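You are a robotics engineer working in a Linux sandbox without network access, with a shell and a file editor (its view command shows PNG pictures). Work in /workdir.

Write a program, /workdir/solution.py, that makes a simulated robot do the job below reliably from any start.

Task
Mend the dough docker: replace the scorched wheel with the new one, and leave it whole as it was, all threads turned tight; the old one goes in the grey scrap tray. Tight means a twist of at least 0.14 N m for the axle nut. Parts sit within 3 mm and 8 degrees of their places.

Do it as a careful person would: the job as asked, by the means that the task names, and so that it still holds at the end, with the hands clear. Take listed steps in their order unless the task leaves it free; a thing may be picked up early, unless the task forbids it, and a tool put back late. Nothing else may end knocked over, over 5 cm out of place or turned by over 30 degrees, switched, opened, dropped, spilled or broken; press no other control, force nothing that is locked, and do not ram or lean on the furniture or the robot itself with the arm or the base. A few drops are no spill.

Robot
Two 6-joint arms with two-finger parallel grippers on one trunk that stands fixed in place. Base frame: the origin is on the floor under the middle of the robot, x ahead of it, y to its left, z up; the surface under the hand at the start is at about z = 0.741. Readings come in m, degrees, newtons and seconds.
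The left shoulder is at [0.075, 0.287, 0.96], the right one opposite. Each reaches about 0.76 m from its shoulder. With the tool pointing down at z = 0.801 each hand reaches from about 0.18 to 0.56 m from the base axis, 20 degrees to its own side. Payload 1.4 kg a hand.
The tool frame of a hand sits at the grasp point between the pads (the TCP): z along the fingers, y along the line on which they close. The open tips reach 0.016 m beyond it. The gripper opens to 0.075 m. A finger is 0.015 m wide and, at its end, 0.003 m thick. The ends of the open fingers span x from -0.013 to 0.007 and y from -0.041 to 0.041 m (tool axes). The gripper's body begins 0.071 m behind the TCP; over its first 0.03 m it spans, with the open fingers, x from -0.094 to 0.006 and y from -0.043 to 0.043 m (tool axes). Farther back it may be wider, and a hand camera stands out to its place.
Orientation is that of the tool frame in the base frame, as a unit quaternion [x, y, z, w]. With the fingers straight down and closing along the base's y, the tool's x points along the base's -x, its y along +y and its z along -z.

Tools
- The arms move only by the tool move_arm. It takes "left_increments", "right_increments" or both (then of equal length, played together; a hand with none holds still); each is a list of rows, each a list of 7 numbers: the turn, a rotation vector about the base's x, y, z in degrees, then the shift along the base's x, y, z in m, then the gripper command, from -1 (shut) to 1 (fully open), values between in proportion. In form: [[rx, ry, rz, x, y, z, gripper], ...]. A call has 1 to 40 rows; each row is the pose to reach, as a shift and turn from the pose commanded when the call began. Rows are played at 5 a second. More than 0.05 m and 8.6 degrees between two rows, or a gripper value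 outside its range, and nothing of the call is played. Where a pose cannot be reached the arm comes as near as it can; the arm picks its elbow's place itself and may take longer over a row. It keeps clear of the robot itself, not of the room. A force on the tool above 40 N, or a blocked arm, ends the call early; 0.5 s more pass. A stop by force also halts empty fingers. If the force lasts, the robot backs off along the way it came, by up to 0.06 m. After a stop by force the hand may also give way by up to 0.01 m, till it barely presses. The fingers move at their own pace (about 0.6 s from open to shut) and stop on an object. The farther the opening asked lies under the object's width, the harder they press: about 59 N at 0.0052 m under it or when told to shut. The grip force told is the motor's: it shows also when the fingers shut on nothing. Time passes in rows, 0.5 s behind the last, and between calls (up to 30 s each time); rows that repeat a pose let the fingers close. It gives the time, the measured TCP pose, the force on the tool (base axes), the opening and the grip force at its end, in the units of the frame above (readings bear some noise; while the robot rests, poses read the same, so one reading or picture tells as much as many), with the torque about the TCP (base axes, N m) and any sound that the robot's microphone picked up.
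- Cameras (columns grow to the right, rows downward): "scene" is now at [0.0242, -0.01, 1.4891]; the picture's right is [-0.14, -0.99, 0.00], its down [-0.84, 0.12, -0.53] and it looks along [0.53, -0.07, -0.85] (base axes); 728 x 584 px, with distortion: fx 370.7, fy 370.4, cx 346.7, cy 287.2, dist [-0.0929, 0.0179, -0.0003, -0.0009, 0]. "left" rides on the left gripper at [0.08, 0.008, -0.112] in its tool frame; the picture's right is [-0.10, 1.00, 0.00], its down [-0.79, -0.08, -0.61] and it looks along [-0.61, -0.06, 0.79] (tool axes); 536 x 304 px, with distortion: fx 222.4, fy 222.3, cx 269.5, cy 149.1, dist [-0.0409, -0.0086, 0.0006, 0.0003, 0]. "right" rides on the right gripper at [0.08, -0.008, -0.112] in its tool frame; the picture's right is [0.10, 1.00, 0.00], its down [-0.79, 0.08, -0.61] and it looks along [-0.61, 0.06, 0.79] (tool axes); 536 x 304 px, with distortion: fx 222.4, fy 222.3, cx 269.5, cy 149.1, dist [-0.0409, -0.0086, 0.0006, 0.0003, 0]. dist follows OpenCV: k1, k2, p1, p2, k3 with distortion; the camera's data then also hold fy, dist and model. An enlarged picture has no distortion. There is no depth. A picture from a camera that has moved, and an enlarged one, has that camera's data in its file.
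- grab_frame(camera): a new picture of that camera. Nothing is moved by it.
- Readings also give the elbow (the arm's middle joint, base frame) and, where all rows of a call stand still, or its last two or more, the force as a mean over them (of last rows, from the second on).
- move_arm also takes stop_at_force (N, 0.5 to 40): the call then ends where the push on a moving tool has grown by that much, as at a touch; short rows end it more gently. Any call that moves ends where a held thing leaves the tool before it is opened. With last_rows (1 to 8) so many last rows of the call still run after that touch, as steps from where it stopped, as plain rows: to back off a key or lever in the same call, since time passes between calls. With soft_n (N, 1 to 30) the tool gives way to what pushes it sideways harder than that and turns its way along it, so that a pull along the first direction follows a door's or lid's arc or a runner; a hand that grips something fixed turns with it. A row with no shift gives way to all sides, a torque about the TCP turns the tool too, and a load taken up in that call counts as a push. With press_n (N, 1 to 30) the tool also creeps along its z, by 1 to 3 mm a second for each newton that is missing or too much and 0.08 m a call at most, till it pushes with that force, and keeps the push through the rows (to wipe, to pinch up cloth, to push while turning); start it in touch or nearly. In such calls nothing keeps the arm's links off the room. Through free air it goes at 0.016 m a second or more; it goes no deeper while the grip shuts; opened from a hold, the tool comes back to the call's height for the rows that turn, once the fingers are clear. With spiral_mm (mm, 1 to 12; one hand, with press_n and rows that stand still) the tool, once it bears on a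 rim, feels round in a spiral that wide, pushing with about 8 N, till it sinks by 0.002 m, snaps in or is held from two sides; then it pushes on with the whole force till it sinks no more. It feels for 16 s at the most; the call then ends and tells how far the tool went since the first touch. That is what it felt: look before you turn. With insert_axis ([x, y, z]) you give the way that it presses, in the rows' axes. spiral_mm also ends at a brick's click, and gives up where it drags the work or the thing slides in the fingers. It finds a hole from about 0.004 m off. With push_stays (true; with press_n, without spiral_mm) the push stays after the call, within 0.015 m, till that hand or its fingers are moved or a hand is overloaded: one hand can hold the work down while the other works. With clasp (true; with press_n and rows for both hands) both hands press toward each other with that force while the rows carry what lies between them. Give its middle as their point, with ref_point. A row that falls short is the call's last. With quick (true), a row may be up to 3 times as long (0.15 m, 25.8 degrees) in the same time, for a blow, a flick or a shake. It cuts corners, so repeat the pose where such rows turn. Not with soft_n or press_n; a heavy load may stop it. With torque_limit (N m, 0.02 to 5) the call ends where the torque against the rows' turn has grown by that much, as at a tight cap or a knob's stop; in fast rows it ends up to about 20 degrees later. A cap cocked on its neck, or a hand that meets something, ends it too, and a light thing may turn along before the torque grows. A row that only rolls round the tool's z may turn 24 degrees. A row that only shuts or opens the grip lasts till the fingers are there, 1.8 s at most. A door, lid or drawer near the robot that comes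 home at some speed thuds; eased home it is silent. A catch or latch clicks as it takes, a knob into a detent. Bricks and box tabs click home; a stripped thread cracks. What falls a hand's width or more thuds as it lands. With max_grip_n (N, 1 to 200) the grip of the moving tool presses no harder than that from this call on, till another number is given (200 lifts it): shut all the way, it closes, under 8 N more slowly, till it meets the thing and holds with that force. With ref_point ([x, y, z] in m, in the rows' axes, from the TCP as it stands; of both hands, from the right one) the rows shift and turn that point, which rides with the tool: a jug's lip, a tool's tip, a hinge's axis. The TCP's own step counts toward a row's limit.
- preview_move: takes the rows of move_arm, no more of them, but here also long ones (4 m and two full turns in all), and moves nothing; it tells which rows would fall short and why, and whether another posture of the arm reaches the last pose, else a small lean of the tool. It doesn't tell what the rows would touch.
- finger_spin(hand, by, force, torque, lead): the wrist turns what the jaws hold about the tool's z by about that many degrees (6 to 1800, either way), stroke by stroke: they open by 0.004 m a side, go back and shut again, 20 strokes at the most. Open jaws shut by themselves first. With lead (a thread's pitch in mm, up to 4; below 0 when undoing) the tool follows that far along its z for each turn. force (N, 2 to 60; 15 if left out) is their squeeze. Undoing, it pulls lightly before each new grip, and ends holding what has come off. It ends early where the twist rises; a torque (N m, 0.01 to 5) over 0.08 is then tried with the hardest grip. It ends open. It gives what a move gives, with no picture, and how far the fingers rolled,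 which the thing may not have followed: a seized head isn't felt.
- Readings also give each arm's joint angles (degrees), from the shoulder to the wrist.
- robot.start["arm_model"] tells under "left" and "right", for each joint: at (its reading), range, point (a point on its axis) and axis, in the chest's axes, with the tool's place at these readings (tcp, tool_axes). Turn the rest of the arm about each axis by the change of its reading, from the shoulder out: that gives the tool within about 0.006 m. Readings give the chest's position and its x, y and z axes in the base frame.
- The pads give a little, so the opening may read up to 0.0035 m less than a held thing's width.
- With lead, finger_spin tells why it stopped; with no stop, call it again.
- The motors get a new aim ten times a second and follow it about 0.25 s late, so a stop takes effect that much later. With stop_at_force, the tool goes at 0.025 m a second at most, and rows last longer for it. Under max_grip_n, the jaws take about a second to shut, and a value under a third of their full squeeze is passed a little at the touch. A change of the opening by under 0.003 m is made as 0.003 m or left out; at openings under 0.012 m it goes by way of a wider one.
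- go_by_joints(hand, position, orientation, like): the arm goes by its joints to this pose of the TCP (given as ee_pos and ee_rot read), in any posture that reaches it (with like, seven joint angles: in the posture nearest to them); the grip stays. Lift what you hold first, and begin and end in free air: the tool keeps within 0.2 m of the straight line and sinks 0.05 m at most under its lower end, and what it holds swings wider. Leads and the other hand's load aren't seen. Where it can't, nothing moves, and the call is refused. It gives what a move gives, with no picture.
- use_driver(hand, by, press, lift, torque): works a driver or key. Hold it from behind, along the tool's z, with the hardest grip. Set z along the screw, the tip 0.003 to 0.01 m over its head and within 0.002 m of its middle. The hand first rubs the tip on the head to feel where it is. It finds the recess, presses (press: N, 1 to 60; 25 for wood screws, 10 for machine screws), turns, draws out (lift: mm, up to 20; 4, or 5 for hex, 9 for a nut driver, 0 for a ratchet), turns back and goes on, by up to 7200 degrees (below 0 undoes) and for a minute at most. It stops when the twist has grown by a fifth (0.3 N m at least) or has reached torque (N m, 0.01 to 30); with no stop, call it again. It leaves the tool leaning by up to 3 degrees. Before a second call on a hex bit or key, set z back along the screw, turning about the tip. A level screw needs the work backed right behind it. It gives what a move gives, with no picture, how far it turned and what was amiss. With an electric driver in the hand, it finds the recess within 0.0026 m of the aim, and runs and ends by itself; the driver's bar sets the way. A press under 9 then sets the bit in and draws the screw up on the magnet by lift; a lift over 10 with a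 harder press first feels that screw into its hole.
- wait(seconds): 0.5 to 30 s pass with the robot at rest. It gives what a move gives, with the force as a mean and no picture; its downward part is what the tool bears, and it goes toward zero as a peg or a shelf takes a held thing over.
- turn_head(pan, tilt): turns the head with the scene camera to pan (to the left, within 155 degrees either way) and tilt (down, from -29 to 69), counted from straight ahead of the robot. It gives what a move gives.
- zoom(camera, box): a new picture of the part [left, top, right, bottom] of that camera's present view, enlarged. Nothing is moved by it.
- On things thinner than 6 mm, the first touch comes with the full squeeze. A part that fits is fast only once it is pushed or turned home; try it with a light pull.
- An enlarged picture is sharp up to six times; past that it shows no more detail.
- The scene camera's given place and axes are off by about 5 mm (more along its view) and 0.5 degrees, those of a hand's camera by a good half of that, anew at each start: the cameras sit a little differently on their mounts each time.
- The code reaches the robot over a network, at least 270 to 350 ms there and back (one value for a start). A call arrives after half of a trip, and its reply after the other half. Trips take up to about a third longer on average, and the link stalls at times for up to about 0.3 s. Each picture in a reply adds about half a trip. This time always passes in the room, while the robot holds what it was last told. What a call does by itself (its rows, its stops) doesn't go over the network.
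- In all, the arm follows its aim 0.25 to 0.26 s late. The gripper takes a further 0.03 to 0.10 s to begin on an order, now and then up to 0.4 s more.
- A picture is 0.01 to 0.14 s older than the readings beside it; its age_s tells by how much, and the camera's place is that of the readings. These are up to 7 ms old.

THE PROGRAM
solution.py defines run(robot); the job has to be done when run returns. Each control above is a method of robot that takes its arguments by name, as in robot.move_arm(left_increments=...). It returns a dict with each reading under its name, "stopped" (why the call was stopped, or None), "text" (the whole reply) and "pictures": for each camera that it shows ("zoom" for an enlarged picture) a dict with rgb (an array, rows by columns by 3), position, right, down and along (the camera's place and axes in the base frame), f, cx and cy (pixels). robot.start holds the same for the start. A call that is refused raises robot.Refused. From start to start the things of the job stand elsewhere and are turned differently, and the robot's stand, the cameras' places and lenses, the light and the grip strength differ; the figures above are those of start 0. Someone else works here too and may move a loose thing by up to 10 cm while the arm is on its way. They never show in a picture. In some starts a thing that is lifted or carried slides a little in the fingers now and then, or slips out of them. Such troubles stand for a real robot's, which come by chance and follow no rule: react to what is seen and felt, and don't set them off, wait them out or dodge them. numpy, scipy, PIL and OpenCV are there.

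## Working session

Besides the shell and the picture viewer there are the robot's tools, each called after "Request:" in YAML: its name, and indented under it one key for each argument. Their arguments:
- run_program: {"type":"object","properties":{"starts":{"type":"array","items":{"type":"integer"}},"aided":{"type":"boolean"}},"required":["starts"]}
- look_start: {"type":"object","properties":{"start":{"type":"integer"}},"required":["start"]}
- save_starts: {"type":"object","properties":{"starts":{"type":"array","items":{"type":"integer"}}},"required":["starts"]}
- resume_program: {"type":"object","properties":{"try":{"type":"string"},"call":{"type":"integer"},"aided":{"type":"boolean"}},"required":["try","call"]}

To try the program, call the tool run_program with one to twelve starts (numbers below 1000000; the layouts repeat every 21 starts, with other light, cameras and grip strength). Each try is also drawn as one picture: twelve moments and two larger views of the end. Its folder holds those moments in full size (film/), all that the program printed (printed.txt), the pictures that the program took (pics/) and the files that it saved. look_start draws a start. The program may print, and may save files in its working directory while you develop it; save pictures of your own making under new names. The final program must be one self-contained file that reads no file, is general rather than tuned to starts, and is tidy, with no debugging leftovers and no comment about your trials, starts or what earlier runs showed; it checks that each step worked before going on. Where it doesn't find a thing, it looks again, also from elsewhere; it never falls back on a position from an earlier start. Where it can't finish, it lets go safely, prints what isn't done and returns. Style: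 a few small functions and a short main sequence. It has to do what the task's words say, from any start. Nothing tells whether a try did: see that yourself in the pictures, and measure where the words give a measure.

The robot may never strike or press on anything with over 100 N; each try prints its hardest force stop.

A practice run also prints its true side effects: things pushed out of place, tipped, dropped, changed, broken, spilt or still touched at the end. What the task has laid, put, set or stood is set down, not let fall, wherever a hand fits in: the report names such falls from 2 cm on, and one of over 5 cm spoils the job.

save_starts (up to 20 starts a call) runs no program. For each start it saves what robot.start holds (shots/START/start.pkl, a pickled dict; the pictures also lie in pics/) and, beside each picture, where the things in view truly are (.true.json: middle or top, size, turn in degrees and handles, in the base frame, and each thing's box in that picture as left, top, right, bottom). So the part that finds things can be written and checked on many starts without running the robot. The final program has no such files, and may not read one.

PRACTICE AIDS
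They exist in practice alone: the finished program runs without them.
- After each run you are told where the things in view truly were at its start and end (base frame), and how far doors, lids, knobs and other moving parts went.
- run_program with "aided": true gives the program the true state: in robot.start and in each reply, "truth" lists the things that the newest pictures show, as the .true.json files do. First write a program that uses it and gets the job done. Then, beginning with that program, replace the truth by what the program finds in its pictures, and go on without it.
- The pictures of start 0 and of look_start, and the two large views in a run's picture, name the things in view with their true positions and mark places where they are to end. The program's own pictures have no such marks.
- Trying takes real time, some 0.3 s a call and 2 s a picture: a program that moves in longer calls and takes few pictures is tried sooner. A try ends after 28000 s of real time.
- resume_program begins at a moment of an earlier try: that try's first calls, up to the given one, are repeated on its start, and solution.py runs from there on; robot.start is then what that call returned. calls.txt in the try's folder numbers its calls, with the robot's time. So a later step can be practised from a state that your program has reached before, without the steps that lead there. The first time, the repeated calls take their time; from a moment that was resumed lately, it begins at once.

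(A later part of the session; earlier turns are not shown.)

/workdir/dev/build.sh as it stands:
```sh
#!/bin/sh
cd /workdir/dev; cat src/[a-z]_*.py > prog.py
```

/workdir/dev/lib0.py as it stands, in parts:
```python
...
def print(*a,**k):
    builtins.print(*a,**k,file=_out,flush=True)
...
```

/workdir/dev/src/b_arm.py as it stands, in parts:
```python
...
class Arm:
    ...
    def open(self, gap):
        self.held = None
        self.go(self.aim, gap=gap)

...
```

```bash
cd /workdir/runs; ls 031_start88; ls 031_start88/pics | tail -4; head -c 600 031_start88/calls.txt; echo; grep -n -i "stop\|reach\|thud\|crack" 031_start88/calls.txt 031_start89/calls.txt | cut -c1-260 | head; grep -l -i "crack" 03*/calls.txt 0[23]*/out.txt; for s in 70 81 83; do echo start $s first lift $(grep -m1 "  lift" 030_start$s/out.txt) last $(grep "  lift " 030_start$s/out.txt | tail -1);  awk '/== 13/,/== 14/' 030_start$s/out.txt | grep "TRUE axle nut\|spin_nut\|  lift " | tail -14 | sed -E 's/.*Mz ([-0-9.]+).*/Mz\1/; s/.*axle nut [0-9.]+ [0-9.]+ ([0-9.]+ y-?[0-9]+).*/\1/' | tr -s ' \n' ' '; echo; done
```

```text
calls.txt
film
film.png
pics
printed.txt
solution.py
722_zoom.json
722_zoom.png
723_zoom.json
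723_zoom.png
1 1.0 s move_arm
2 1.4 s zoom
3 2.8 s move_arm
4 3.2 s zoom
5 4.9 s turn_head
6 5.2 s grab_frame
7 8.0 s move_arm
8 11.0 s move_arm
9 11.3 s zoom
10 11.8 s zoom
11 16.1 s zoom
12 46.0 s zoom
13 55.5 s zoom
14 56.5 s preview_move
15 60.8 s move_arm
16 61.1 s zoom
17 64.7 s zoom
18 66.8 s move_arm
19 67.9 s move_arm
20 68.3 s zoom
21 70.4 s move_arm
22 71.9 s move_arm
23 72.9 s move_arm
24 74.0 s move_arm
25 75.2 s move_arm
26 77.2 s move_arm
27 79.0 s move_arm
28 82.3 s move_arm
29 83.7 s move_arm
30 87.0 s move_arm
31 88.9 s move_arm
32 92.2 s move_arm
33 93.4 s move_arm
34 96.7 s move_arm
35 
start 70 first lift lift -0.2 last lift 0.2
 lift 1.41 Mz0.07 0.902 y-16 Mz0.11 0.902 y-106 Mz0.11 0.902 y163 Mz-0.14 0.901 y87 Mz-0.01 lift 0.19 0.901 y77 Mz0.04 lift 0.2 
start 81 first lift lift -0.21 last lift 0.14
 lift 1.37 Mz0.06 0.897 y17 Mz0.07 0.897 y-72 Mz0.03 0.897 y-162 Mz0.12 0.896 y109 Mz-0.02 lift 0.18 0.896 y88 Mz0.05 lift 0.14 
start 83 first lift lift -0.3 last lift 0.11
 lift 1.32 Mz0.07 0.903 y12 Mz0.03 0.903 y-78 Mz0.04 0.902 y-168 Mz-0.06 0.902 y103 Mz-0.04 lift 0.08 0.902 y89 Mz-0.03 lift 0.11 
```

View /workdir/runs/031_start89/film.png

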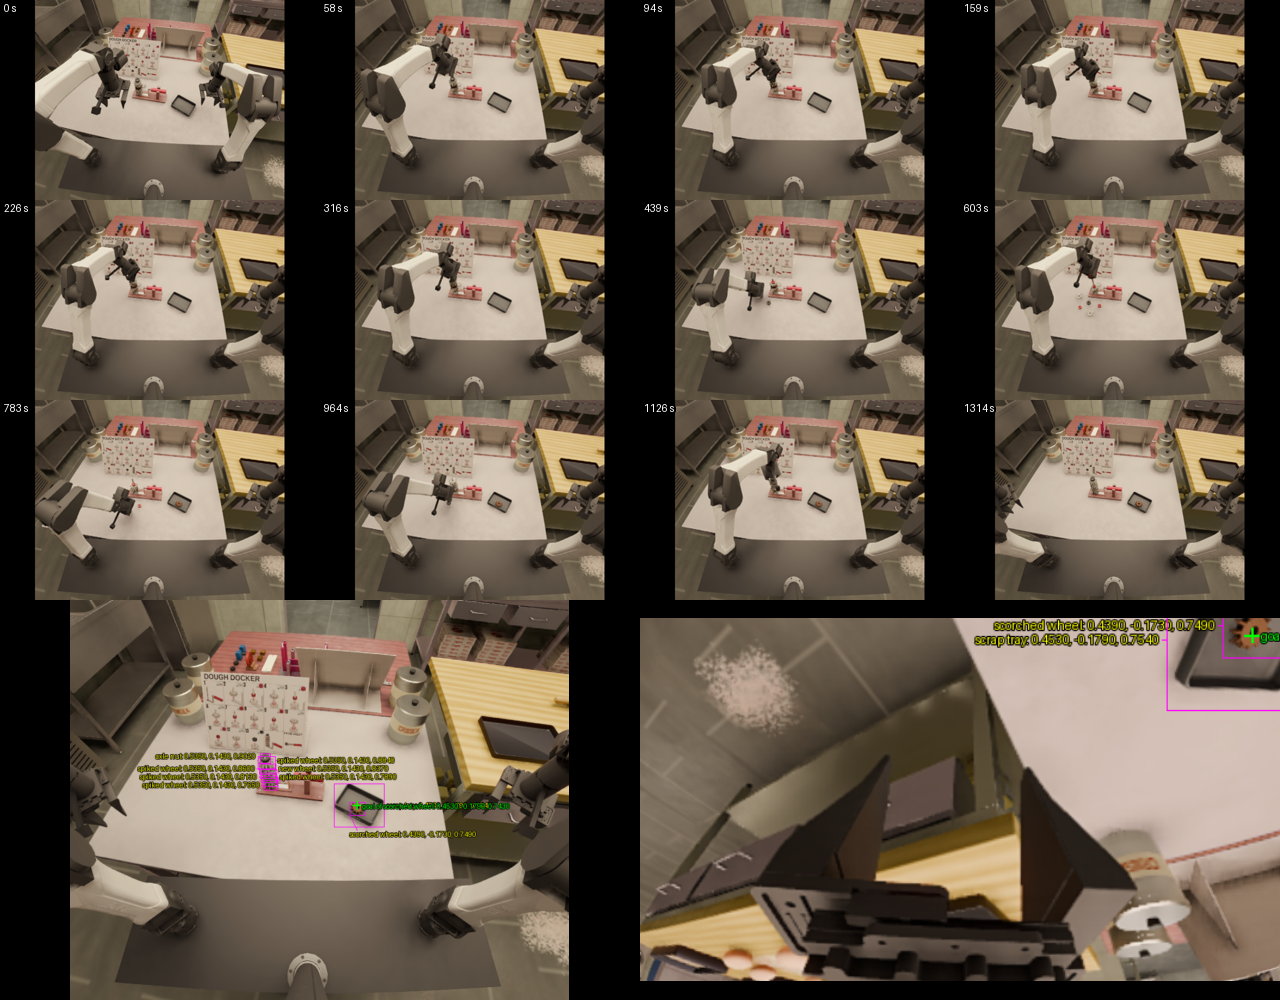

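```bash
cd /workdir; cmp solution.py dev/prog.py && echo same; wc -l solution.py; python3 -m py_compile solution.py && echo compiles; grep -nE "open\(|truth|pickle|np\.load|imread|imwrite|\.save\(" solution.py; grep -nE "^(import|from) " solution.py; ls; ls -d */*031* 2>/dev/null | head -20
```

```text
same
1403 solution.py
compiles
532:    def open(self, gap):
1016:            arm.open(min(OPEN, arm.width + .016))
1028:        arm.open(HOLDS[part.kind].gap)
1074:    arm.open(gap)
1243:        arm.open(HOLDS[kind].gap)
1271:        arm.open(HOLDS['nut'].gap)
1341:        arm.open(HOLDS['nut'].gap)
1352:        arm.open(HOLDS['nut'].gap)
7:from collections import namedtuple
8:from itertools import cycle
10:import cv2
11:import numpy as np
12:from scipy.ndimage import binary_erosion
13:from scipy.optimize import minimize
14:from scipy.spatial import cKDTree
15:from scipy.spatial.transform import Rotation
16:from scipy.special import expit
__pycache__
dev
pics
runs
shots
solution.py
start0
dev/src_031
runs/031_start101
runs/031_start103
runs/031_start104
runs/031_start84
runs/031_start85
runs/031_start86
runs/031_start88
runs/031_start89
runs/031_start91
runs/031_start92
runs/031_start94
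runs/031_start98
```

```bash
cd /workdir; cat dev/src/e_work.py
```

```text
# ---------------------------------------------------------------- moving parts about

def holder(bench):
    """The arm that has a part in its fingers, if any; fingers that are shut on anything else let go."""
    for arm in bench.arms:
        if arm.gap == 0 and not (arm.held and arm.grips(arm.held.kind)):
            arm.open(min(OPEN, arm.width + .016))
    return next((arm for arm in bench.arms if arm.held), None)


def grasp(arm, part, heading, pitch):
    """Take hold of a part; fingers that miss it may have met what is under it, and try a little higher."""
    for guess in (part, part.moved(.003 * UP)):
        p, R = hand_pose(part.kind, guess.p, heading, pitch)
        if arm.settle(p, R) and arm.shut_on(part.kind):
            arm.hold(guess)
            arm.held, arm.pitch = arm.held.moved(arm.held.p * [0, -1, 0]), pitch
            return
        arm.open(HOLDS[part.kind].gap)
        arm.go((p + .02 * UP, R), step=.008)
    raise Snag(f'the fingers missed the {part.kind}')


def see_loose(bench, arm, name, part, reach):
    """Measure where a loose part lies; None if it is not about there."""
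    pic = arm.look(part.p, .03 + reach)
    fit, part = locate(pic, [part], reach, [bench.axle, *bench.stack(), *arm.fingers()])
    if fit > SEEN[part.kind] and looks_like(pic, part, name):
        bench.loose[name] = part = arm.level(pic, part)
        arm.table = part.p[2] - HOLDS[part.kind].base * MM
        return part
    return None


def take_up(bench, name, kind, arms, pitches, least):
    """Take a part off the table; whether one of the arms can get at it with one of the pitches."""
    for _ in range(6):
        if name not in bench.loose:
            find_part(bench, name, kind)
        part = bench.loose[name]
        way = bench.way_to_take(name, part, arms, pitches, least)
        if not way:
            return False
        close = way.arm.table is not None
        travel(bench, way.arm, hand_pose(kind, *way[1:]), .04 if close else .07, HOLDS[kind].gap)
        seen = see_loose(bench, way.arm, name, part, .035 if close else .045)
        if not seen:
            del bench.loose[name]
        elif close and norm(seen.p - part.p) < .005:
            grasp(way.arm, seen, way.heading, way.pitch)
            del bench.loose[name]
            rise(bench, way.arm, seen.p[2] + .04, step=.008)
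            return True
    raise Snag(f'the {name} could not be taken up')


def set_down(bench, name, way, gap):
    """Lower the part in the hand until it rests, let go, and look where it lies."""
    arm = way.arm
    p, R = hand_pose(arm.held.kind, way.p + (arm.table - bench.table) * UP, way.heading, way.pitch)
    arm.settle(p + .012 * UP, R)
    if arm.lower(p - .02 * UP, R) or arm.p[2] > p[2] + .015:
        raise Snag(f'the {name} did not come to rest where it should')
    bench.loose[name] = part = Thing(arm.held.kind, arm.in_hand()[0].p)
    arm.open(gap)
    rise(bench, arm, p[2] + .04, step=.008)
    if not see_loose(bench, arm, name, part, .015):
        del bench.loose[name]


def see_clutter(arm, p):
    """The points about a place where the hand camera shows the table not to be bare."""
    pic, patch = arm.look(p, .05), at_height(p, 0) + grid(*[np.linspace(-.04, .04, 17)] * 2, arm.table)
    clear = binary_erosion(in_sight(pic, patch, arm.in_hand() + arm.fingers()), np.ones((5, 5)))
    return patch[clear & (roughness(pic, patch) > 1.5)]


def park(bench, name, near, also=None):
    """Put the part in the hand on a spot of the table that is seen to be bare."""
    arm = holder(bench)
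    for _ in range(4):
        way = bench.way_to_park(arm, arm.held.kind, near, also)
        if not way:
            break
        travel(bench, arm, hand_pose(arm.held.kind, *way[1:]), .07)
        clutter = see_clutter(arm, way.p)
        if len(clutter) < 6:
            return set_down(bench, name, way, HOLDS[arm.held.kind].gap)
        bench.clutter = np.vstack([bench.clutter, clutter])
    raise Snag(f'no free spot was found for the {name}')


def fetch(bench, name, kind, arm, pitch):
    """Have an arm hold a part with this pitch, by way of the table if it is held or can be reached only otherwise."""
    def handy(way):
        return bench.way_to_take(name, Thing(kind, way.p), [arm], [pitch])

    for _ in range(5):
        if holder(bench):
            if arm.holds_for(pitch):
                return
            park(bench, name, arm.shoulder * [1, .3, 0] + [.32, 0, 0], handy)
        elif not (take_up(bench, name, kind, [arm], [pitch], ROOMY)
                  or take_up(bench, name, kind, bench.arms, PITCHES, CRAMPED)):
            break
    bench.loose.pop(name, None)
    raise Snag(f'the {name} cannot be reached')


def lies_in_tray(bench):
    if SCRAP not in bench.loose:
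        pics = overview(bench)
        find_tray(bench, pics)
        find_part(bench, SCRAP, 'wheel', pics)
    return (abs((bench.loose[SCRAP].p - bench.tray.p) @ bench.tray.R)[:2] < [.055, .035]).all()


def lay_in_tray(bench, way):
    """Follow the tray as the hand camera shows it, and set the wheel down once it is over its spot."""
    for _ in range(4):
        travel(bench, way.arm, hand_pose('wheel', *way[1:]), .05)
        shift = see_tray(bench, way.arm)
        way = way._replace(p=way.p + shift)
        if norm(shift) > .03 or not way.arm.can_reach(hand_pose('wheel', *way[1:])):
            return
        if norm(shift) < .01:
            return set_down(bench, SCRAP, way, TRAY_GAP)


def scrap(bench):
    """Lay the scorched wheel in the scrap tray, unless it is seen to lie there."""
    for _ in range(8):
        if not holder(bench) and lies_in_tray(bench):
            return
        way = bench.way_into_tray()
        if not way:
            raise Snag('the scrap tray is out of reach')
        if way.arm.holds_for(way.pitch):
            lay_in_tray(bench, way)
        else:
            fetch(bench, SCRAP, 'wheel', way.arm, min(way.pitch, PITCH))
    raise Snag('the scorched wheel is not in the tray')


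def check_scrap(bench):
    bench.loose.pop(SCRAP, None)
    scrap(bench)


# ---------------------------------------------------------------- the parts on the axle

def name_at(level):
    return f'{kind_at(level)} {level // 2 + 1}'


def hover_over_axle(bench, kind, back=0):
    """Open fingers above the axle, or so much farther up and back; their heading."""
    heading = bench.arm.heading(bench.axle.p)
    p = bench.axle.p + turn(UP * heading) @ [-back, 0, back]
    travel(bench, bench.arm, hand_pose(kind, p, heading, PITCH), .025, HOLDS[kind].gap)
    return heading


def lift_of_level(bench, level):
    """Look whether the part of the top level is on the axle; how far above its seat, or None."""
    hover_over_axle(bench, kind_at(level))
    bench.count = level
    pic = see_axle(bench, [on_axle(bench.axle, level)])
    return lift_over(bench, pic, on_axle(bench.axle, level))


def take_off(bench, level, name):
    """Draw the top part off the axle and, unless it is scrap, put it by."""
    arm = bench.arm
    if not holder(bench):
        lift = lift_of_level(bench, level)
        if lift is None:
            return find_part(bench, name, kind_at(level))
        grasp(arm, on_axle(bench.axle, level).moved(lift * UP), arm.heading(bench.axle.p), PITCH)
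    rise(bench, arm, bench.cruise, step=.006)
    if name != SCRAP:
        park(bench, name, bench.axle.p)


def carry_pose(arm, p, heading):
    """Pose of the tool that has the part in its fingers upright at p."""
    R = tool_axes(heading, PITCH)
    R = righting(R @ arm.held.R[:, 2]) @ R
    return p - R @ arm.held.p, R


def line_up(bench, heading):
    """Bring the part in the hand upright over the axle, looking at both until they agree."""
    arm = bench.arm
    over = (HOLDS[arm.held.kind].base + 14) * MM
    travel(bench, arm, carry_pose(arm, bench.axle.p, heading), over)
    for _ in range(5):
        see_held(arm)
        see_axle(bench)
        part, = arm.in_hand()
        if norm((part.p - bench.axle.p)[:2]) < .002 and part.R[2, 2] > np.cos(np.radians(2)):
            return
        arm.settle(*carry_pose(arm, bench.axle.p + over * UP, heading))


def slide_on(bench, seat):
    """Lower the part in the hand to a seat (a function of the axle); where it catches, stir it and try beside."""
    arm, heading = bench.arm, bench.arm.heading(bench.axle.p)
    for beside in (0, -.002, .002):
        line_up(bench, heading)
        target = at_height(bench.axle.p, seat(bench.axle).p[2]) + turn(UP * heading) @ [beside, 0, 0]
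        p, R = carry_pose(arm, target, heading)
        for radius in (0, .002, .004):
            if radius:
                arm.go(*((arm.aim[0] + radius * turn(UP * a)[0], arm.aim[1]) for a in range(0, 361, 40)), arm.aim)
            arm.lower(p, R)
            if arm.p[2] < p[2] + .003:
                return
        rise(bench, arm, bench.cruise, step=.006)
    raise Snag(f'the {arm.held.kind} caught on the axle')


def put_on(bench, level, name):
    """Put a part on the axle and see that it sits on the one below."""
    arm, kind = bench.arm, kind_at(level)
    lift = None if holder(bench) or name in bench.loose else lift_of_level(bench, level)
    if lift is None or lift > .002:
        if lift is None:
            fetch(bench, name, kind, arm, PITCH)
        else:
            grasp(arm, on_axle(bench.axle, level).moved(lift * UP), arm.heading(bench.axle.p), PITCH)
            rise(bench, arm, bench.cruise, step=.006)
        slide_on(bench, lambda axle: on_axle(axle, level))
        arm.open(HOLDS[kind].gap)
        rise(bench, arm, bench.cruise)
        lift = lift_of_level(bench, level)
    if lift is None or lift > .002:
        raise Snag(f'the {name} is not on its seat')
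    bench.count = level + 1


# ---------------------------------------------------------------- the nut

def grip_nut(bench, direction, steps, squeeze=SQUEEZE):
    """Grip the nut ready to turn it a quarter about the axle (direction 1 undoes); the poses of that turn."""
    arm, nut = bench.arm, bench.stack()[0]
    first, *headings = arm.heading(nut.p) + direction * np.linspace(-45, 45, steps + 1)
    arm.go(hand_pose('nut', nut.p, first, PITCH), gap=HOLDS['nut'].gap)
    arm.trim()
    if not arm.shut_on('nut', squeeze):
        raise Snag('the fingers missed the nut')
    press = .003 if direction < 0 and bench.nut > NUT_FREE - .002 else .001
    return [hand_pose('nut', nut.p - press * UP, heading, PITCH) for heading in headings]


def spin_nut(bench, direction, quarters, **options):
    """Turn the nut by quarters until it resists, and measure how high it is; the twist read after each free quarter."""
    arm, nut, twists = bench.arm, bench.stack()[0], []
    for _ in range(quarters):
        free = arm.move(*grip_nut(bench, direction, 12), **options)
        twist = arm.torque
        arm.open(HOLDS['nut'].gap)
        if not free:
            break
        twists.append(twist)
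    arm.go(hand_pose('nut', nut.p, arm.heading(nut.p), PITCH))
    if see_nut(bench) is None:
        raise Snag('the nut is not to be seen on the axle')
    return twists


def fingers_round_nut(bench):
    """Bring the open fingers round the nut; whether it is on the axle."""
    heading = hover_over_axle(bench, 'nut')
    if see_nut(bench) is None:
        return False
    hover_over_axle(bench, 'nut')
    if not bench.arm.settle(*hand_pose('nut', bench.stack()[0].p, heading, PITCH)):
        raise Snag('the fingers did not get round the nut')
    return True


def unscrew(bench):
    """Turn the nut until it has risen off its thread, and take hold of it."""
    for _ in range(12):
        before = bench.nut
        nearly = before > NUT_FREE - MM
        spin_nut(bench, 1, 6 if nearly else 4)
        if nearly and NUT_FREE - MM < bench.nut < before + 1.2 * MM:
            grasp(bench.arm, bench.stack()[0], bench.arm.heading(bench.axle.p), PITCH)
            bench.nut = None
            return
    raise Snag('the nut does not come loose')


def take_nut_off(bench):
    if not holder(bench):
        if not fingers_round_nut(bench):
            return find_part(bench, NUT, 'nut')
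        unscrew(bench)
    rise(bench, bench.arm, bench.cruise, step=.005)
    park(bench, NUT, bench.axle.p)


def screw_down(bench):
    """Turn the nut down until it bears on the top wheel; the twist that is read while it runs free."""
    idle, stalls = [], 0
    for _ in range(16):
        before = bench.nut
        twists = spin_nut(bench, -1, 4, torque_limit=TIGHT)
        idle += twists
        stalls = stalls + 1 if len(twists) < 4 or bench.nut > before - .5 * MM else 0
        if bench.nut < NUT_TIGHT + (1.3 if stalls else .4) * MM:
            return np.median(idle or [.1])
        if stalls == 3:
            break
    unscrew(bench)
    rise(bench, bench.arm, bench.cruise, step=.005)
    raise Snag('the nut did not take the thread')


def tighten(bench, idle):
    """Turn the nut on in small steps until the twist is surely more than is asked."""
    arm = bench.arm
    for squeeze in (SQUEEZE, SQUEEZE, 1.5 * SQUEEZE, 2 * SQUEEZE):
        over = 0
        for pose in grip_nut(bench, -1, 30, squeeze):
            arm.go(pose)
            over += arm.torque - idle > 2.2 * TIGHT
            if over == 2:
                break
        arm.open(HOLDS['nut'].gap)
        if over == 2:
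            return
    raise Snag('the nut does not get tight')


def put_nut_on(bench):
    arm = bench.arm
    if holder(bench) or NUT in bench.loose or not fingers_round_nut(bench):
        fetch(bench, NUT, 'nut', arm, PITCH)
        slide_on(bench, lambda axle: nut_on(axle, NUT_FREE))
        arm.open(HOLDS['nut'].gap)
        bench.nut = NUT_FREE
        spin_nut(bench, -1, 0)
    tighten(bench, screw_down(bench))
    spin_nut(bench, -1, 0)
    if abs(bench.nut - NUT_TIGHT) > 1.3 * MM:
        raise Snag('the nut is not down on the wheels')


# ---------------------------------------------------------------- the job

def clear_away(bench):
    """Put down whatever a hand still holds, and take both arms off the work."""
    if holder(bench):
        park(bench, 'part in the hand', bench.axle.p)
    for arm in bench.arms:
        step_aside(bench, arm)


def plan(bench):
    """The steps of the job: what each does, its function and that function's arguments."""
    upper = [(level, name_at(level)) for level in range(bench.scorched + 1, LEVELS)]
    off, on = [*upper[::-1], (bench.scorched, SCRAP)], [(bench.scorched, NEW), *upper]
    return [('take the nut off', take_nut_off),
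            *((f'take off the {name}', take_off, level, name) for level, name in off),
            ('lay the scorched wheel in the tray', scrap),
            *((f'put on the {name}', put_on, level, name) for level, name in on),
            ('screw the nut on tight', put_nut_on),
            ('see that the scorched wheel is still in the tray', check_scrap)]


def attempt(bench, step, *args):
    """Whether a step worked; each begins with what it finds, so after a snag it is simply begun again."""
    for _ in range(6):
        try:
            step(bench, *args)
            return True
        except (Snag, bench.robot.Refused) as snag:
            print(f'Snag: {snag}.')
    return False


def run(robot):
    bench = Bench(robot)
    if attempt(bench, survey):
        steps = plan(bench)
        while steps and attempt(bench, *steps[0][1:]):
            del steps[0]
        print(f'Not done: {"; ".join(step[0] for step in steps)}.' if steps else 'The docker is mended.')
    else:
        print('Not done: nothing was changed, as not all of the things were found.')
    attempt(bench, clear_away)
```

```bash
cd /workdir; ls runs/031_start84 runs/031_start84/film; ls runs/031_start84/pics | tail -8; for d in runs/031_*; do echo "== $d"; cat $d/printed.txt; done; tail -30 runs/031_start84/calls.txt | cut -c1-220; ls dev; ls runs | tr '\n' ' '
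```

```text
runs/031_start84:
calls.txt
film
film.png
pics
printed.txt
solution.py

runs/031_start84/film:
00_0s.png
01_58s.png
02_106s.png
03_155s.png
04_217s.png
05_308s.png
06_476s.png
07_654s.png
08_815s.png
09_953s.png
10_1176s.png
11_1309s.png
736_zoom.json
736_zoom.png
737_zoom.json
737_zoom.png
738_zoom.json
738_zoom.png
739_zoom.json
739_zoom.png
== runs/031_start101
The docker is mended.
== runs/031_start103
The docker is mended.
== runs/031_start104
The docker is mended.
== runs/031_start84
The docker is mended.
== runs/031_start85
The docker is mended.
== runs/031_start86
The docker is mended.
== runs/031_start88
Snag: the left arm was stopped on its way.
The docker is mended.
== runs/031_start89
Snag: the wheel slipped out of the fingers.
The docker is mended.
== runs/031_start91
The docker is mended.
== runs/031_start92
The docker is mended.
== runs/031_start94
The docker is mended.
== runs/031_start98
The docker is mended.
653 1225.5 s move_arm
654 1230.0 s move_arm
655 1231.4 s move_arm
656 1234.7 s move_arm
657 1237.0 s move_arm
658 1241.5 s move_arm
659 1242.9 s move_arm
660 1246.2 s move_arm
661 1248.2 s move_arm
662 1252.6 s move_arm
663 1253.9 s move_arm
664 1255.9 s move_arm
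665 1256.4 s zoom
666 1259.4 s move_arm
667 1261.6 s move_arm
668 1262.8 s move_arm
669 1263.9 s move_arm
670 1264.9 s move_arm
671 1266.1 s move_arm
672 1267.3 s move_arm
673 1268.4 s move_arm
674 1269.7 s move_arm
675 1271.4 s move_arm
676 1271.8 s zoom
677 1274.5 s move_arm
678 1278.0 s move_arm
679 1278.4 s zoom
680 1279.0 s zoom
681 1299.8 s zoom
682 1308.5 s zoom
__pycache__
benches.pkl
build.sh
cal.py
e1.py
e2.py
e3.py
e3c.py
e4.py
e5.py
e6.py
ed.py
ev.py
exp1.py
exp2.py
harness.py
kin.py
kv.py
lib0.py
mk.sh
mont.py
prog.py
pv.py
reach.py
res1.py
sh.sh
src
src_021
src_025
src_027
src_028
src_029
src_030
src_031
sv.py
t1.py
t10.py
t11.py
t12.py
t13.py
t14.py
t15.py
t16.py
t17.py
t18.py
t19.py
t2.py
t20.py
t21.py
t22.py
t23.py
t24.py
t25.py
t26.py
t27.py
t28.py
t29.py
t3.py
t30.py
t31.py
t32.py
t33.py
t34.py
t35.py
t4.py
t5.py
t6.py
t7.py
t8.py
t9.py
tb.py
util.py
vis0.py
002_start1 003_start1 004_start1 005_start1 006_start1 007_start1 008_start1 009_start0 009_start10 009_start2 009_start3 009_start4 009_start5 009_start6 009_start7 009_start8 009_start9 010_start11 010_start14 010_start15 010_start16 010_start17 010_start18 010_start19 011_start9 012_start3 013_start3 014_start0 014_start1 014_start2 014_start4 015_start2 016_start2 017_start2 018_start0 018_start4 020_start10 021_start10 021_start14 021_start17 021_start19 021_start5 021_start6 021_start7 021_start8 022_start0 023_start0 024_start21 025_start21 025_start22 025_start24 025_start28 025_start29 025_start30 025_start32 025_start33 025_start34 025_start36 025_start37 025_start39 026_start19 026_start21 027_start20 027_start44 027_start46 027_start47 027_start49 027_start50 027_start52 027_start54 027_start55 027_start56 027_start59 027_start61 028_start41 028_start43 028_start44 028_start45 028_start46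 028_start48 028_start50 028_start51 028_start53 028_start57 028_start59 028_start61 029_start45 029_start48 029_start50 029_start57 029_start59 029_start61 029_start63 029_start64 029_start65 029_start66 029_start67 029_start68 030_start70 030_start72 030_start73 030_start74 030_start75 030_start76 030_start77 030_start79 030_start80 030_start81 030_start82 030_start83 031_start101 031_start103 031_start104 031_start84 031_start85 031_start86 031_start88 031_start89 031_start91 031_start92 031_start94 031_start98 
```

```bash
cd /workdir; cat dev/ev.py; cat dev/sh.sh; cat dev/mk.sh; ls shots | head -30; cat shots/0/pics/*scene*.true.json 2>/dev/null | head -c 3000
```

```text
import re,glob,sys
for f in sorted(sum((glob.glob(f'/workdir/runs/{a}*/out.txt') for a in sys.argv[1:]),[])):
    n=0;out=[];want=0;last=None
    for l in open(f):
        m=re.match(r'\s+[#*](\d+)',l)
        if m:n=m[1]
        if l.startswith('=='):step=l.split()[1]
        if l.startswith('INJECT'):
            v=[list(map(float,x.split())) for x in re.findall(r'\[([^]]*)\]',l)];out.append(f"\n  [{step}]#{n} INJ {l.split()[1]} h{v[0][2]-v[2][2]+150:.0f} d{((v[0][0]-v[2][0])**2+(v[0][1]-v[2][1])**2)**.5:.0f}");want=1;last='inj'
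        elif 'left the tool' in l and last!='inj' and 'drops' not in l:pass
        if 'TRUE' in l and want:out.append('-> '+l.strip()[5:].replace('0.',''));want=0
        if l.startswith('PRINT Snag'):
            t=l.strip()[12:]
            if 'slipped' in t:
                if last!='inj':out.append(f"\n  [{step}]#{n} SLIP {t.split()[1]}");want=1
            else:out.append(f'#{n}'+('' if t==last else f' [{step}] {t}'))
            last=t
        if 'WATCHDOG' in l or 'HOOK' in l or 'Traceback' in l:out.append(l.strip())
    print(f.split('/')[-2],l.strip()[3:],' '.join(out))
#!/bin/sh
# usage: sh.sh RUN from to   (call numbers)
awk -v a=$2 -v b=$3 '{ if (match($0,/^ +[#*][0-9]+/)) { n=substr($0,RSTART,RLENGTH); gsub(/[^0-9]/,"",n); n=n+0 } if (n>=a && n<=b) print }' /workdir/runs/$1/out.txt | sed -E 's/ t[0-9]+\/[0-9]+//; s/\[ +/[/g; s/ +/ /g; s/(lag \[[^]]*\]) \[[^]]*\]/\1/' | cut -c1-${4:-260}
#!/bin/sh
# usage: mk.sh "args for main"
/workdir/dev/build.sh
printf "import sys\nsys.path.insert(0,'/workdir/dev')\nimport harness\ndef run(robot): harness.main(robot,$1)\n" > /workdir/solution.py
cd /workdir/dev; python3 -c "import prog"
0
1
10
11
12
13
14
15
16
17
18
19
2
3
4
5
6
7
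8
9
{"time_s": 0.0, "things": [{"name": "spiked wheel", "centre": [0.496, 0.028, 0.767], "size": [0.054, 0.054, 0.012], "yaw": -92.0, "tilt": 0, "foot_top_z": [0.761, 0.773], "box": [293, 275, 316, 291]}, {"name": "spiked wheel", "centre": [0.496, 0.028, 0.791], "size": [0.054, 0.054, 0.012], "yaw": -92.0, "tilt": 0, "foot_top_z": [0.785, 0.797], "box": [291, 269, 315, 285]}, {"name": "spiked wheel", "centre": [0.496, 0.028, 0.814], "size": [0.054, 0.054, 0.012], "yaw": -92.0, "tilt": 0, "foot_top_z": [0.808, 0.82], "box": [290, 262, 315, 280]}, {"name": "new wheel", "centre": [0.469, 0.225, 0.747], "size": [0.054, 0.054, 0.012], "yaw": 34.0, "tilt": 0, "foot_top_z": [0.741, 0.753], "box": [211, 299, 234, 316]}, {"name": "spiked wheel", "centre": [0.496, 0.028, 0.862], "size": [0.054, 0.054, 0.012], "yaw": -92.0, "tilt": 0, "foot_top_z": [0.856, 0.868], "box": [288, 249, 313, 267]}, {"name": "spiked wheel", "centre": [0.496, 0.028, 0.886], "size": [0.054, 0.054, 0.012], "yaw": -92.0, "tilt": 0, "foot_top_z": [0.88, 0.892], "box": [286, 238, 312, 260]}, {"name": "axle nut", "centre": [0.496, 0.028, 0.905], "size": [0.032, 0.032, 0.018], "yaw": -106.0, "tilt": 0, "foot_top_z": [0.896, 0.914], "box": [289, 234, 306, 249]}, {"name": "scorched wheel", "centre": [0.496, 0.028, 0.838], "size": [0.054, 0.054, 0.012], "yaw": -92.0, "tilt": 0, "foot_top_z": [0.832, 0.844], "box": [288, 256, 314, 272]}, {"name": "grey scrap tray", "top": [0.378, -0.296, 0.745], "size": [0.132, 0.092], "yaw": -96.0}, {"name": "docker frame", "centre": [0.493, -0.063, 0.831], "size": [0.209, 0.026, 0.156], "yaw": -92.0, "tilt": 0, "foot_top_z": [0.753, 0.909], "box": [296, 240, 362, 285]}, {"name": "scrap tray", "centre": [0.378, -0.296, 0.756], "size": [0.15, 0.11, 0.03], "yaw": -96.0, "tilt": 0, "foot_top_z":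 [0.741, 0.771], "box": [424, 284, 492, 334]}]}
```

```bash
cd /workdir; python3 -c "
from PIL import Image
import glob
for f in sorted(glob.glob('runs/031_start84/film/*'))[-1:]+['runs/031_start84/film.png']: print(f, Image.open(f).size)
"; grep -n -iE "nut" runs/030_start70/out.txt | cut -c1-250 | head -60
```

```text
runs/031_start84/film/11_1309s.png (640, 400)
runs/031_start84/film.png (1280, 1000)
12:   way way_to_take nut ('left', '[453.0 140.1 909.9]', 'swing 0', 30, '[25.0 30.0]')
14:  *17 see_axle nut score 0.49 fit 0.61 p [459.4 134.3 902.2] tilt [-1.1 -1.4] yaw 27
17:== 1 take_nut_off () call 18 t49 real 193s cpu 35s
22:  *21 lift_over nut score 0.80 fit 0.85 p [453.2 141.2 910.1] tilt [ 0.3 -0.1] yaw 63
23:  *21 lift_over nut score 0.76 fit 0.85 p [453.2 141.2 910.1] tilt [ 0.3 -0.1] yaw 63
29:   #26 l grip_nut t63/1 p [450.6 146.2 922.5] lag [ 0.4  0.2 -0.6] [-0.4  0.2  0.1] h-68 F [-3.0  0.5 -1.0] Mz 0.06 w 48.0  
31:   #28 l spin_nut t68/30 p [446.2 139.6 923.6] lag [ 1.7 -0.6 -2.7] [ 0.7 -0.5  0.4] h22 F [-3.0  2.1 -0.1] Mz -0.03 w 30.4  
33:   #30 l grip_nut t72/2 p [451.1 145.8 923.1] lag [-0.1  0.6 -1.2] [ 0.2  0.3 -0.3] h-68 F [-1.2 -0.2 -1.4] Mz -0.01 w 48.4  
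35:   #32 l spin_nut t78/26 p [446.9 139.2 923.8] lag [ 1.0 -0.2 -2.9] [ 0.4 -0.3  0.1] h22 F [-3.2  1.5 -0.1] Mz -0.07 w 30.4  
37:      TRUE axle nut 0.456 0.136 0.902 y100 t0
38:   #34 l grip_nut t82/2 p [450.2 146.0 923.1] lag [ 0.8  0.4 -1.2] [-0.1  0.4 -0.3] h-68 F [-1.4  0.0 -0.9] Mz 0.02 w 48.4  
40:   #36 l spin_nut t88/27 p [446.0 140.0 923.6] lag [ 1.9 -1.0 -2.7] [ 0.6 -0.4  0.4] h22 F [-4.2  4.1 -0.6] Mz -0.06 w 30.4  
42:      TRUE axle nut 0.456 0.136 0.902 y-170 t0
43:   #38 l grip_nut t92/2 p [451.1 146.2 922.8] lag [-0.1  0.2 -0.9] [ 0.0  0.3 -0.3] h-68 F [-1.4 -0.3 -0.2] Mz -0.01 w 48.4  
45:   #40 l spin_nut t97/34 p [445.9 139.1 923.6] lag [ 2.0 -0.1 -2.7] [ 0.5 -0.3  0.6] h22 F [ 0.8 -0.1  1.7] Mz -0.06 w 30.4  
47:      TRUE axle nut 0.456 0.136 0.903 y-81 t0
48:   #42 l spin_nut t100/1 p [447.6 142.9 919.4] lag [0.3 0.4 2.5] [-0.2 -0.4 -0.2] h-23 F [-0.4 -0.1 -0.7] Mz 0.03 w 48.4  
51:  *43 lift_over nut score 0.83 fit 0.85 p [454.4 142.3 911.3] tilt [-0.0 -0.1] yaw 61
52:  *43 lift_over nut score 0.82 fit 0.85 p [454.4 142.2 911.3] tilt [0.0 0.1] yaw 61
54:   #44 l grip_nut t104/2 p [451.6 147.5 923.4] lag [ 0.7  0.1 -0.3] [-0.1  0.3 -0.2] h-67 F [-1.6  0.5 -0.3] Mz 0.02 w 48.4  
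56:   #46 l spin_nut t109/31 p [445.4 139.0 924.0] lag [ 3.8  1.2 -1.9] [ 0.9 -0.7  0.9] h22 F [-1.9  1.3  1.2] Mz -0.04 w 30.4  
58:      TRUE axle nut 0.456 0.136 0.903 y9 t0
59:   #48 l grip_nut t113/2 p [452.3 146.9 924.4] lag [-0.0  0.7 -1.3] [ 0.0  0.2 -0.0] h-68 F [-2.9 -0.4 -0.6] Mz 0.03 w 47.6  
61:   #50 l spin_nut t118/29 p [446.1 139.0 925.3] lag [ 3.1  1.2 -3.2] [ 0.4 -0.3  0.9] h22 F [-4.5  3.5  0.4] Mz -0.03 w 30.4  
63:      TRUE axle nut 0.456 0.136 0.903 y99 t0
64:   #52 l grip_nut t123/2 p [451.4 146.6 924.0] lag [ 0.9  1.0 -0.9] [-0.1  0.2 -0.2] h-67 F [-0.1  0.8  0.4] Mz 0.03 w 48.4  
66:   #54 l spin_nut t128/29 p [445.8 139.4 923.8] lag [ 3.4  0.8 -1.7] [ 0.6 -0.5  0.9] h22 F [-1.3  1.1  1.2] Mz -0.05 w 30.4  
68:      TRUE axle nut 0.456 0.136 0.904 y-172 t0
69:   #56 l grip_nut t133/2 p [452.6 147.6 924.5] lag [-0.3  0.0 -1.4] [-0.1  0.1 -0.3] h-67 F [-3.9  0.0 -0.8] Mz 0.05 w 47.6  
71:   #58 l spin_nut t138/29 p [446.1 139.6 924.6] lag [ 3.1  0.6 -2.5] [ 0.3 -0.8  0.9] h22 F [-2.8  1.8  1.3] Mz -0.07 w 30.4  
73:      TRUE axle nut 0.456 0.136 0.904 y-83 t0
74:   #60 l spin_nut t141/1 p [448.5 144.5 920.3] lag [0.7 0.0 2.8] [-0.2 -0.6  0.2] h-23 F [-0.7  0.2  0.4] Mz 0.06 w 47.6  
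77:  *61 lift_over nut score 0.81 fit 0.81 p [454.4 142.0 912.2] tilt [-0.1 -0.1] yaw 59
78:  *61 lift_over nut score 0.80 fit 0.81 p [454.4 142.1 912.2] tilt [-0.1 -0.2] yaw 59
80:   #62 l grip_nut t144/1 p [451.9 145.9 925.3] lag [ 0.4  1.4 -1.2] [-0.1  0.3  0.2] h-68 F [ 1.7 -0.1  0.6] Mz 0.01 w 47.6  
82:   #64 l spin_nut t149/27 p [446.4 140.1 925.9] lag [ 2.8 -0.2 -2.8] [ 0.3 -0.4  1.1] h21 F [-3.2  0.6  0.3] Mz -0.06 w 30.4  
84:      TRUE axle nut 0.456 0.136 0.904 y6 t0
85:   #66 l grip_nut t154/2 p [451.3 147.1 925.6] lag [ 1.0  0.2 -1.5] [-0.2  0.0 -0.1] h-67 F [-3.1 -0.1 -0.7] Mz 0.00 w 47.6  
87:   #68 l spin_nut t159/29 p [446.1 140.6 927.0] lag [ 3.1 -0.7 -3.9] [ 0.3 -0.2  1.2] h21 F [-1.8  0.5  1.7] Mz -0.07 w 30.8  
89:      TRUE axle nut 0.456 0.136 0.904 y94 t0
90:   #70 l grip_nut t163/2 p [451.7 147.0 925.0] lag [ 0.6  0.3 -0.9] [-0.1  0.0  0.1] h-68 F [-3.1  0.7 -0.8] Mz -0.01 w 48.0  
92:   #72 l spin_nut t168/25 p [446.3 140.5 926.1] lag [ 2.9 -0.6 -3.0] [ 0.4 -0.2  1.1] h21 F [-2.4  1.7  0.8] Mz -0.06 w 30.8  
94:      TRUE axle nut 0.456 0.136 0.905 y-177 t0
95:   #74 l grip_nut t173/2 p [452.2 147.3 925.3] lag [ 0.1  0.0 -1.2] [-0.0  0.5  0.0] h-68 F [-3.0  0.8 -0.1] Mz 0.02 w 48.0  
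97:   #76 l spin_nut t178/23 p [446.5 139.9 925.7] lag [ 2.7 -0.0 -2.6] [ 0.1 -0.4  0.8] h22 F [-3.1  1.4  0.0] Mz -0.07 w 30.8  
99:      TRUE axle nut 0.456 0.136 0.905 y-88 t0
100:   #78 l spin_nut t182/1 p [448.7 143.9 921.7] lag [0.5 0.3 2.4] [-0.5 -0.3  0.1] h-23 F [ 3.0 -0.7  1.0] Mz 0.02 w 48.0  
103:  *79 lift_over nut score 0.77 fit 0.82 p [454.2 142.2 913.5] tilt [-0.0 -0.0] yaw 53
104:  *79 lift_over nut score 0.82 fit 0.83 p [454.2 142.3 913.5] tilt [-0.1 -0.1] yaw 54
106:   #80 l grip_nut t185/1 p [452.5 148.4 925.9] lag [-0.4 -0.8 -0.6] [-0.1  0.4 -0.0] h-68 F [-3.6  1.4 -0.7] Mz 0.07 w 48.0  
108:   #82 l spin_nut t190/23 p [446.0 140.4 927.1] lag [ 3.0 -0.3 -2.8] [ 0.4 -0.3  0.9] h22 F [-1.6 -0.4  1.4] Mz -0.02 w 30.8  
110:      TRUE axle nut 0.456 0.136 0.905 y1 t0
111:   #84 l grip_nut t194/2 p [452.6 147.9 926.7] lag [-0.5 -0.3 -1.4] [-0.2  0.6 -0.2] h-68 F [ 2.0 -1.1 -0.2] Mz 0.07 w 48.0  
113:   #86 l spin_nut t199/26 p [445.8 139.5 927.2] lag [ 3.2  0.6 -2.9] [ 0.4 -0.3  0.7] h22 F [-2.4  1.4  0.9] Mz -0.06 w 31.2  
115:      TRUE axle nut 0.456 0.136 0.906 y90 t0
116:   #88 l grip_nut t204/3 p [452.2 146.0 926.9] lag [-0.1  1.6 -1.6] [-0.2  0.3  0.0] h-68 F [ 3.1 -0.7  0.8] Mz 0.02 w 48.0  
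118:   #90 l spin_nut t209/31 p [445.9 139.4 927.4] lag [ 3.1  0.7 -3.1] [ 0.4 -0.3  0.7] h22 F [-2.7  2.3  0.7] Mz -0.04 w 31.2  
120:      TRUE axle nut 0.456 0.136 0.906 y179 t0
121:   #92 l grip_nut t214/2 p [451.4 146.5 927.0] lag [ 0.7  1.1 -1.7] [-0.2  0.3  0.0] h-68 F [ 3.4 -2.0  0.1] Mz 0.05 w 48.4  
123:   #94 l spin_nut t219/28 p [445.7 139.5 927.3] lag [ 3.3  0.6 -3.0] [ 0.5 -0.0  0.7] h22 F [-2.4  1.9  1.9] Mz -0.05 w 31.2  
```

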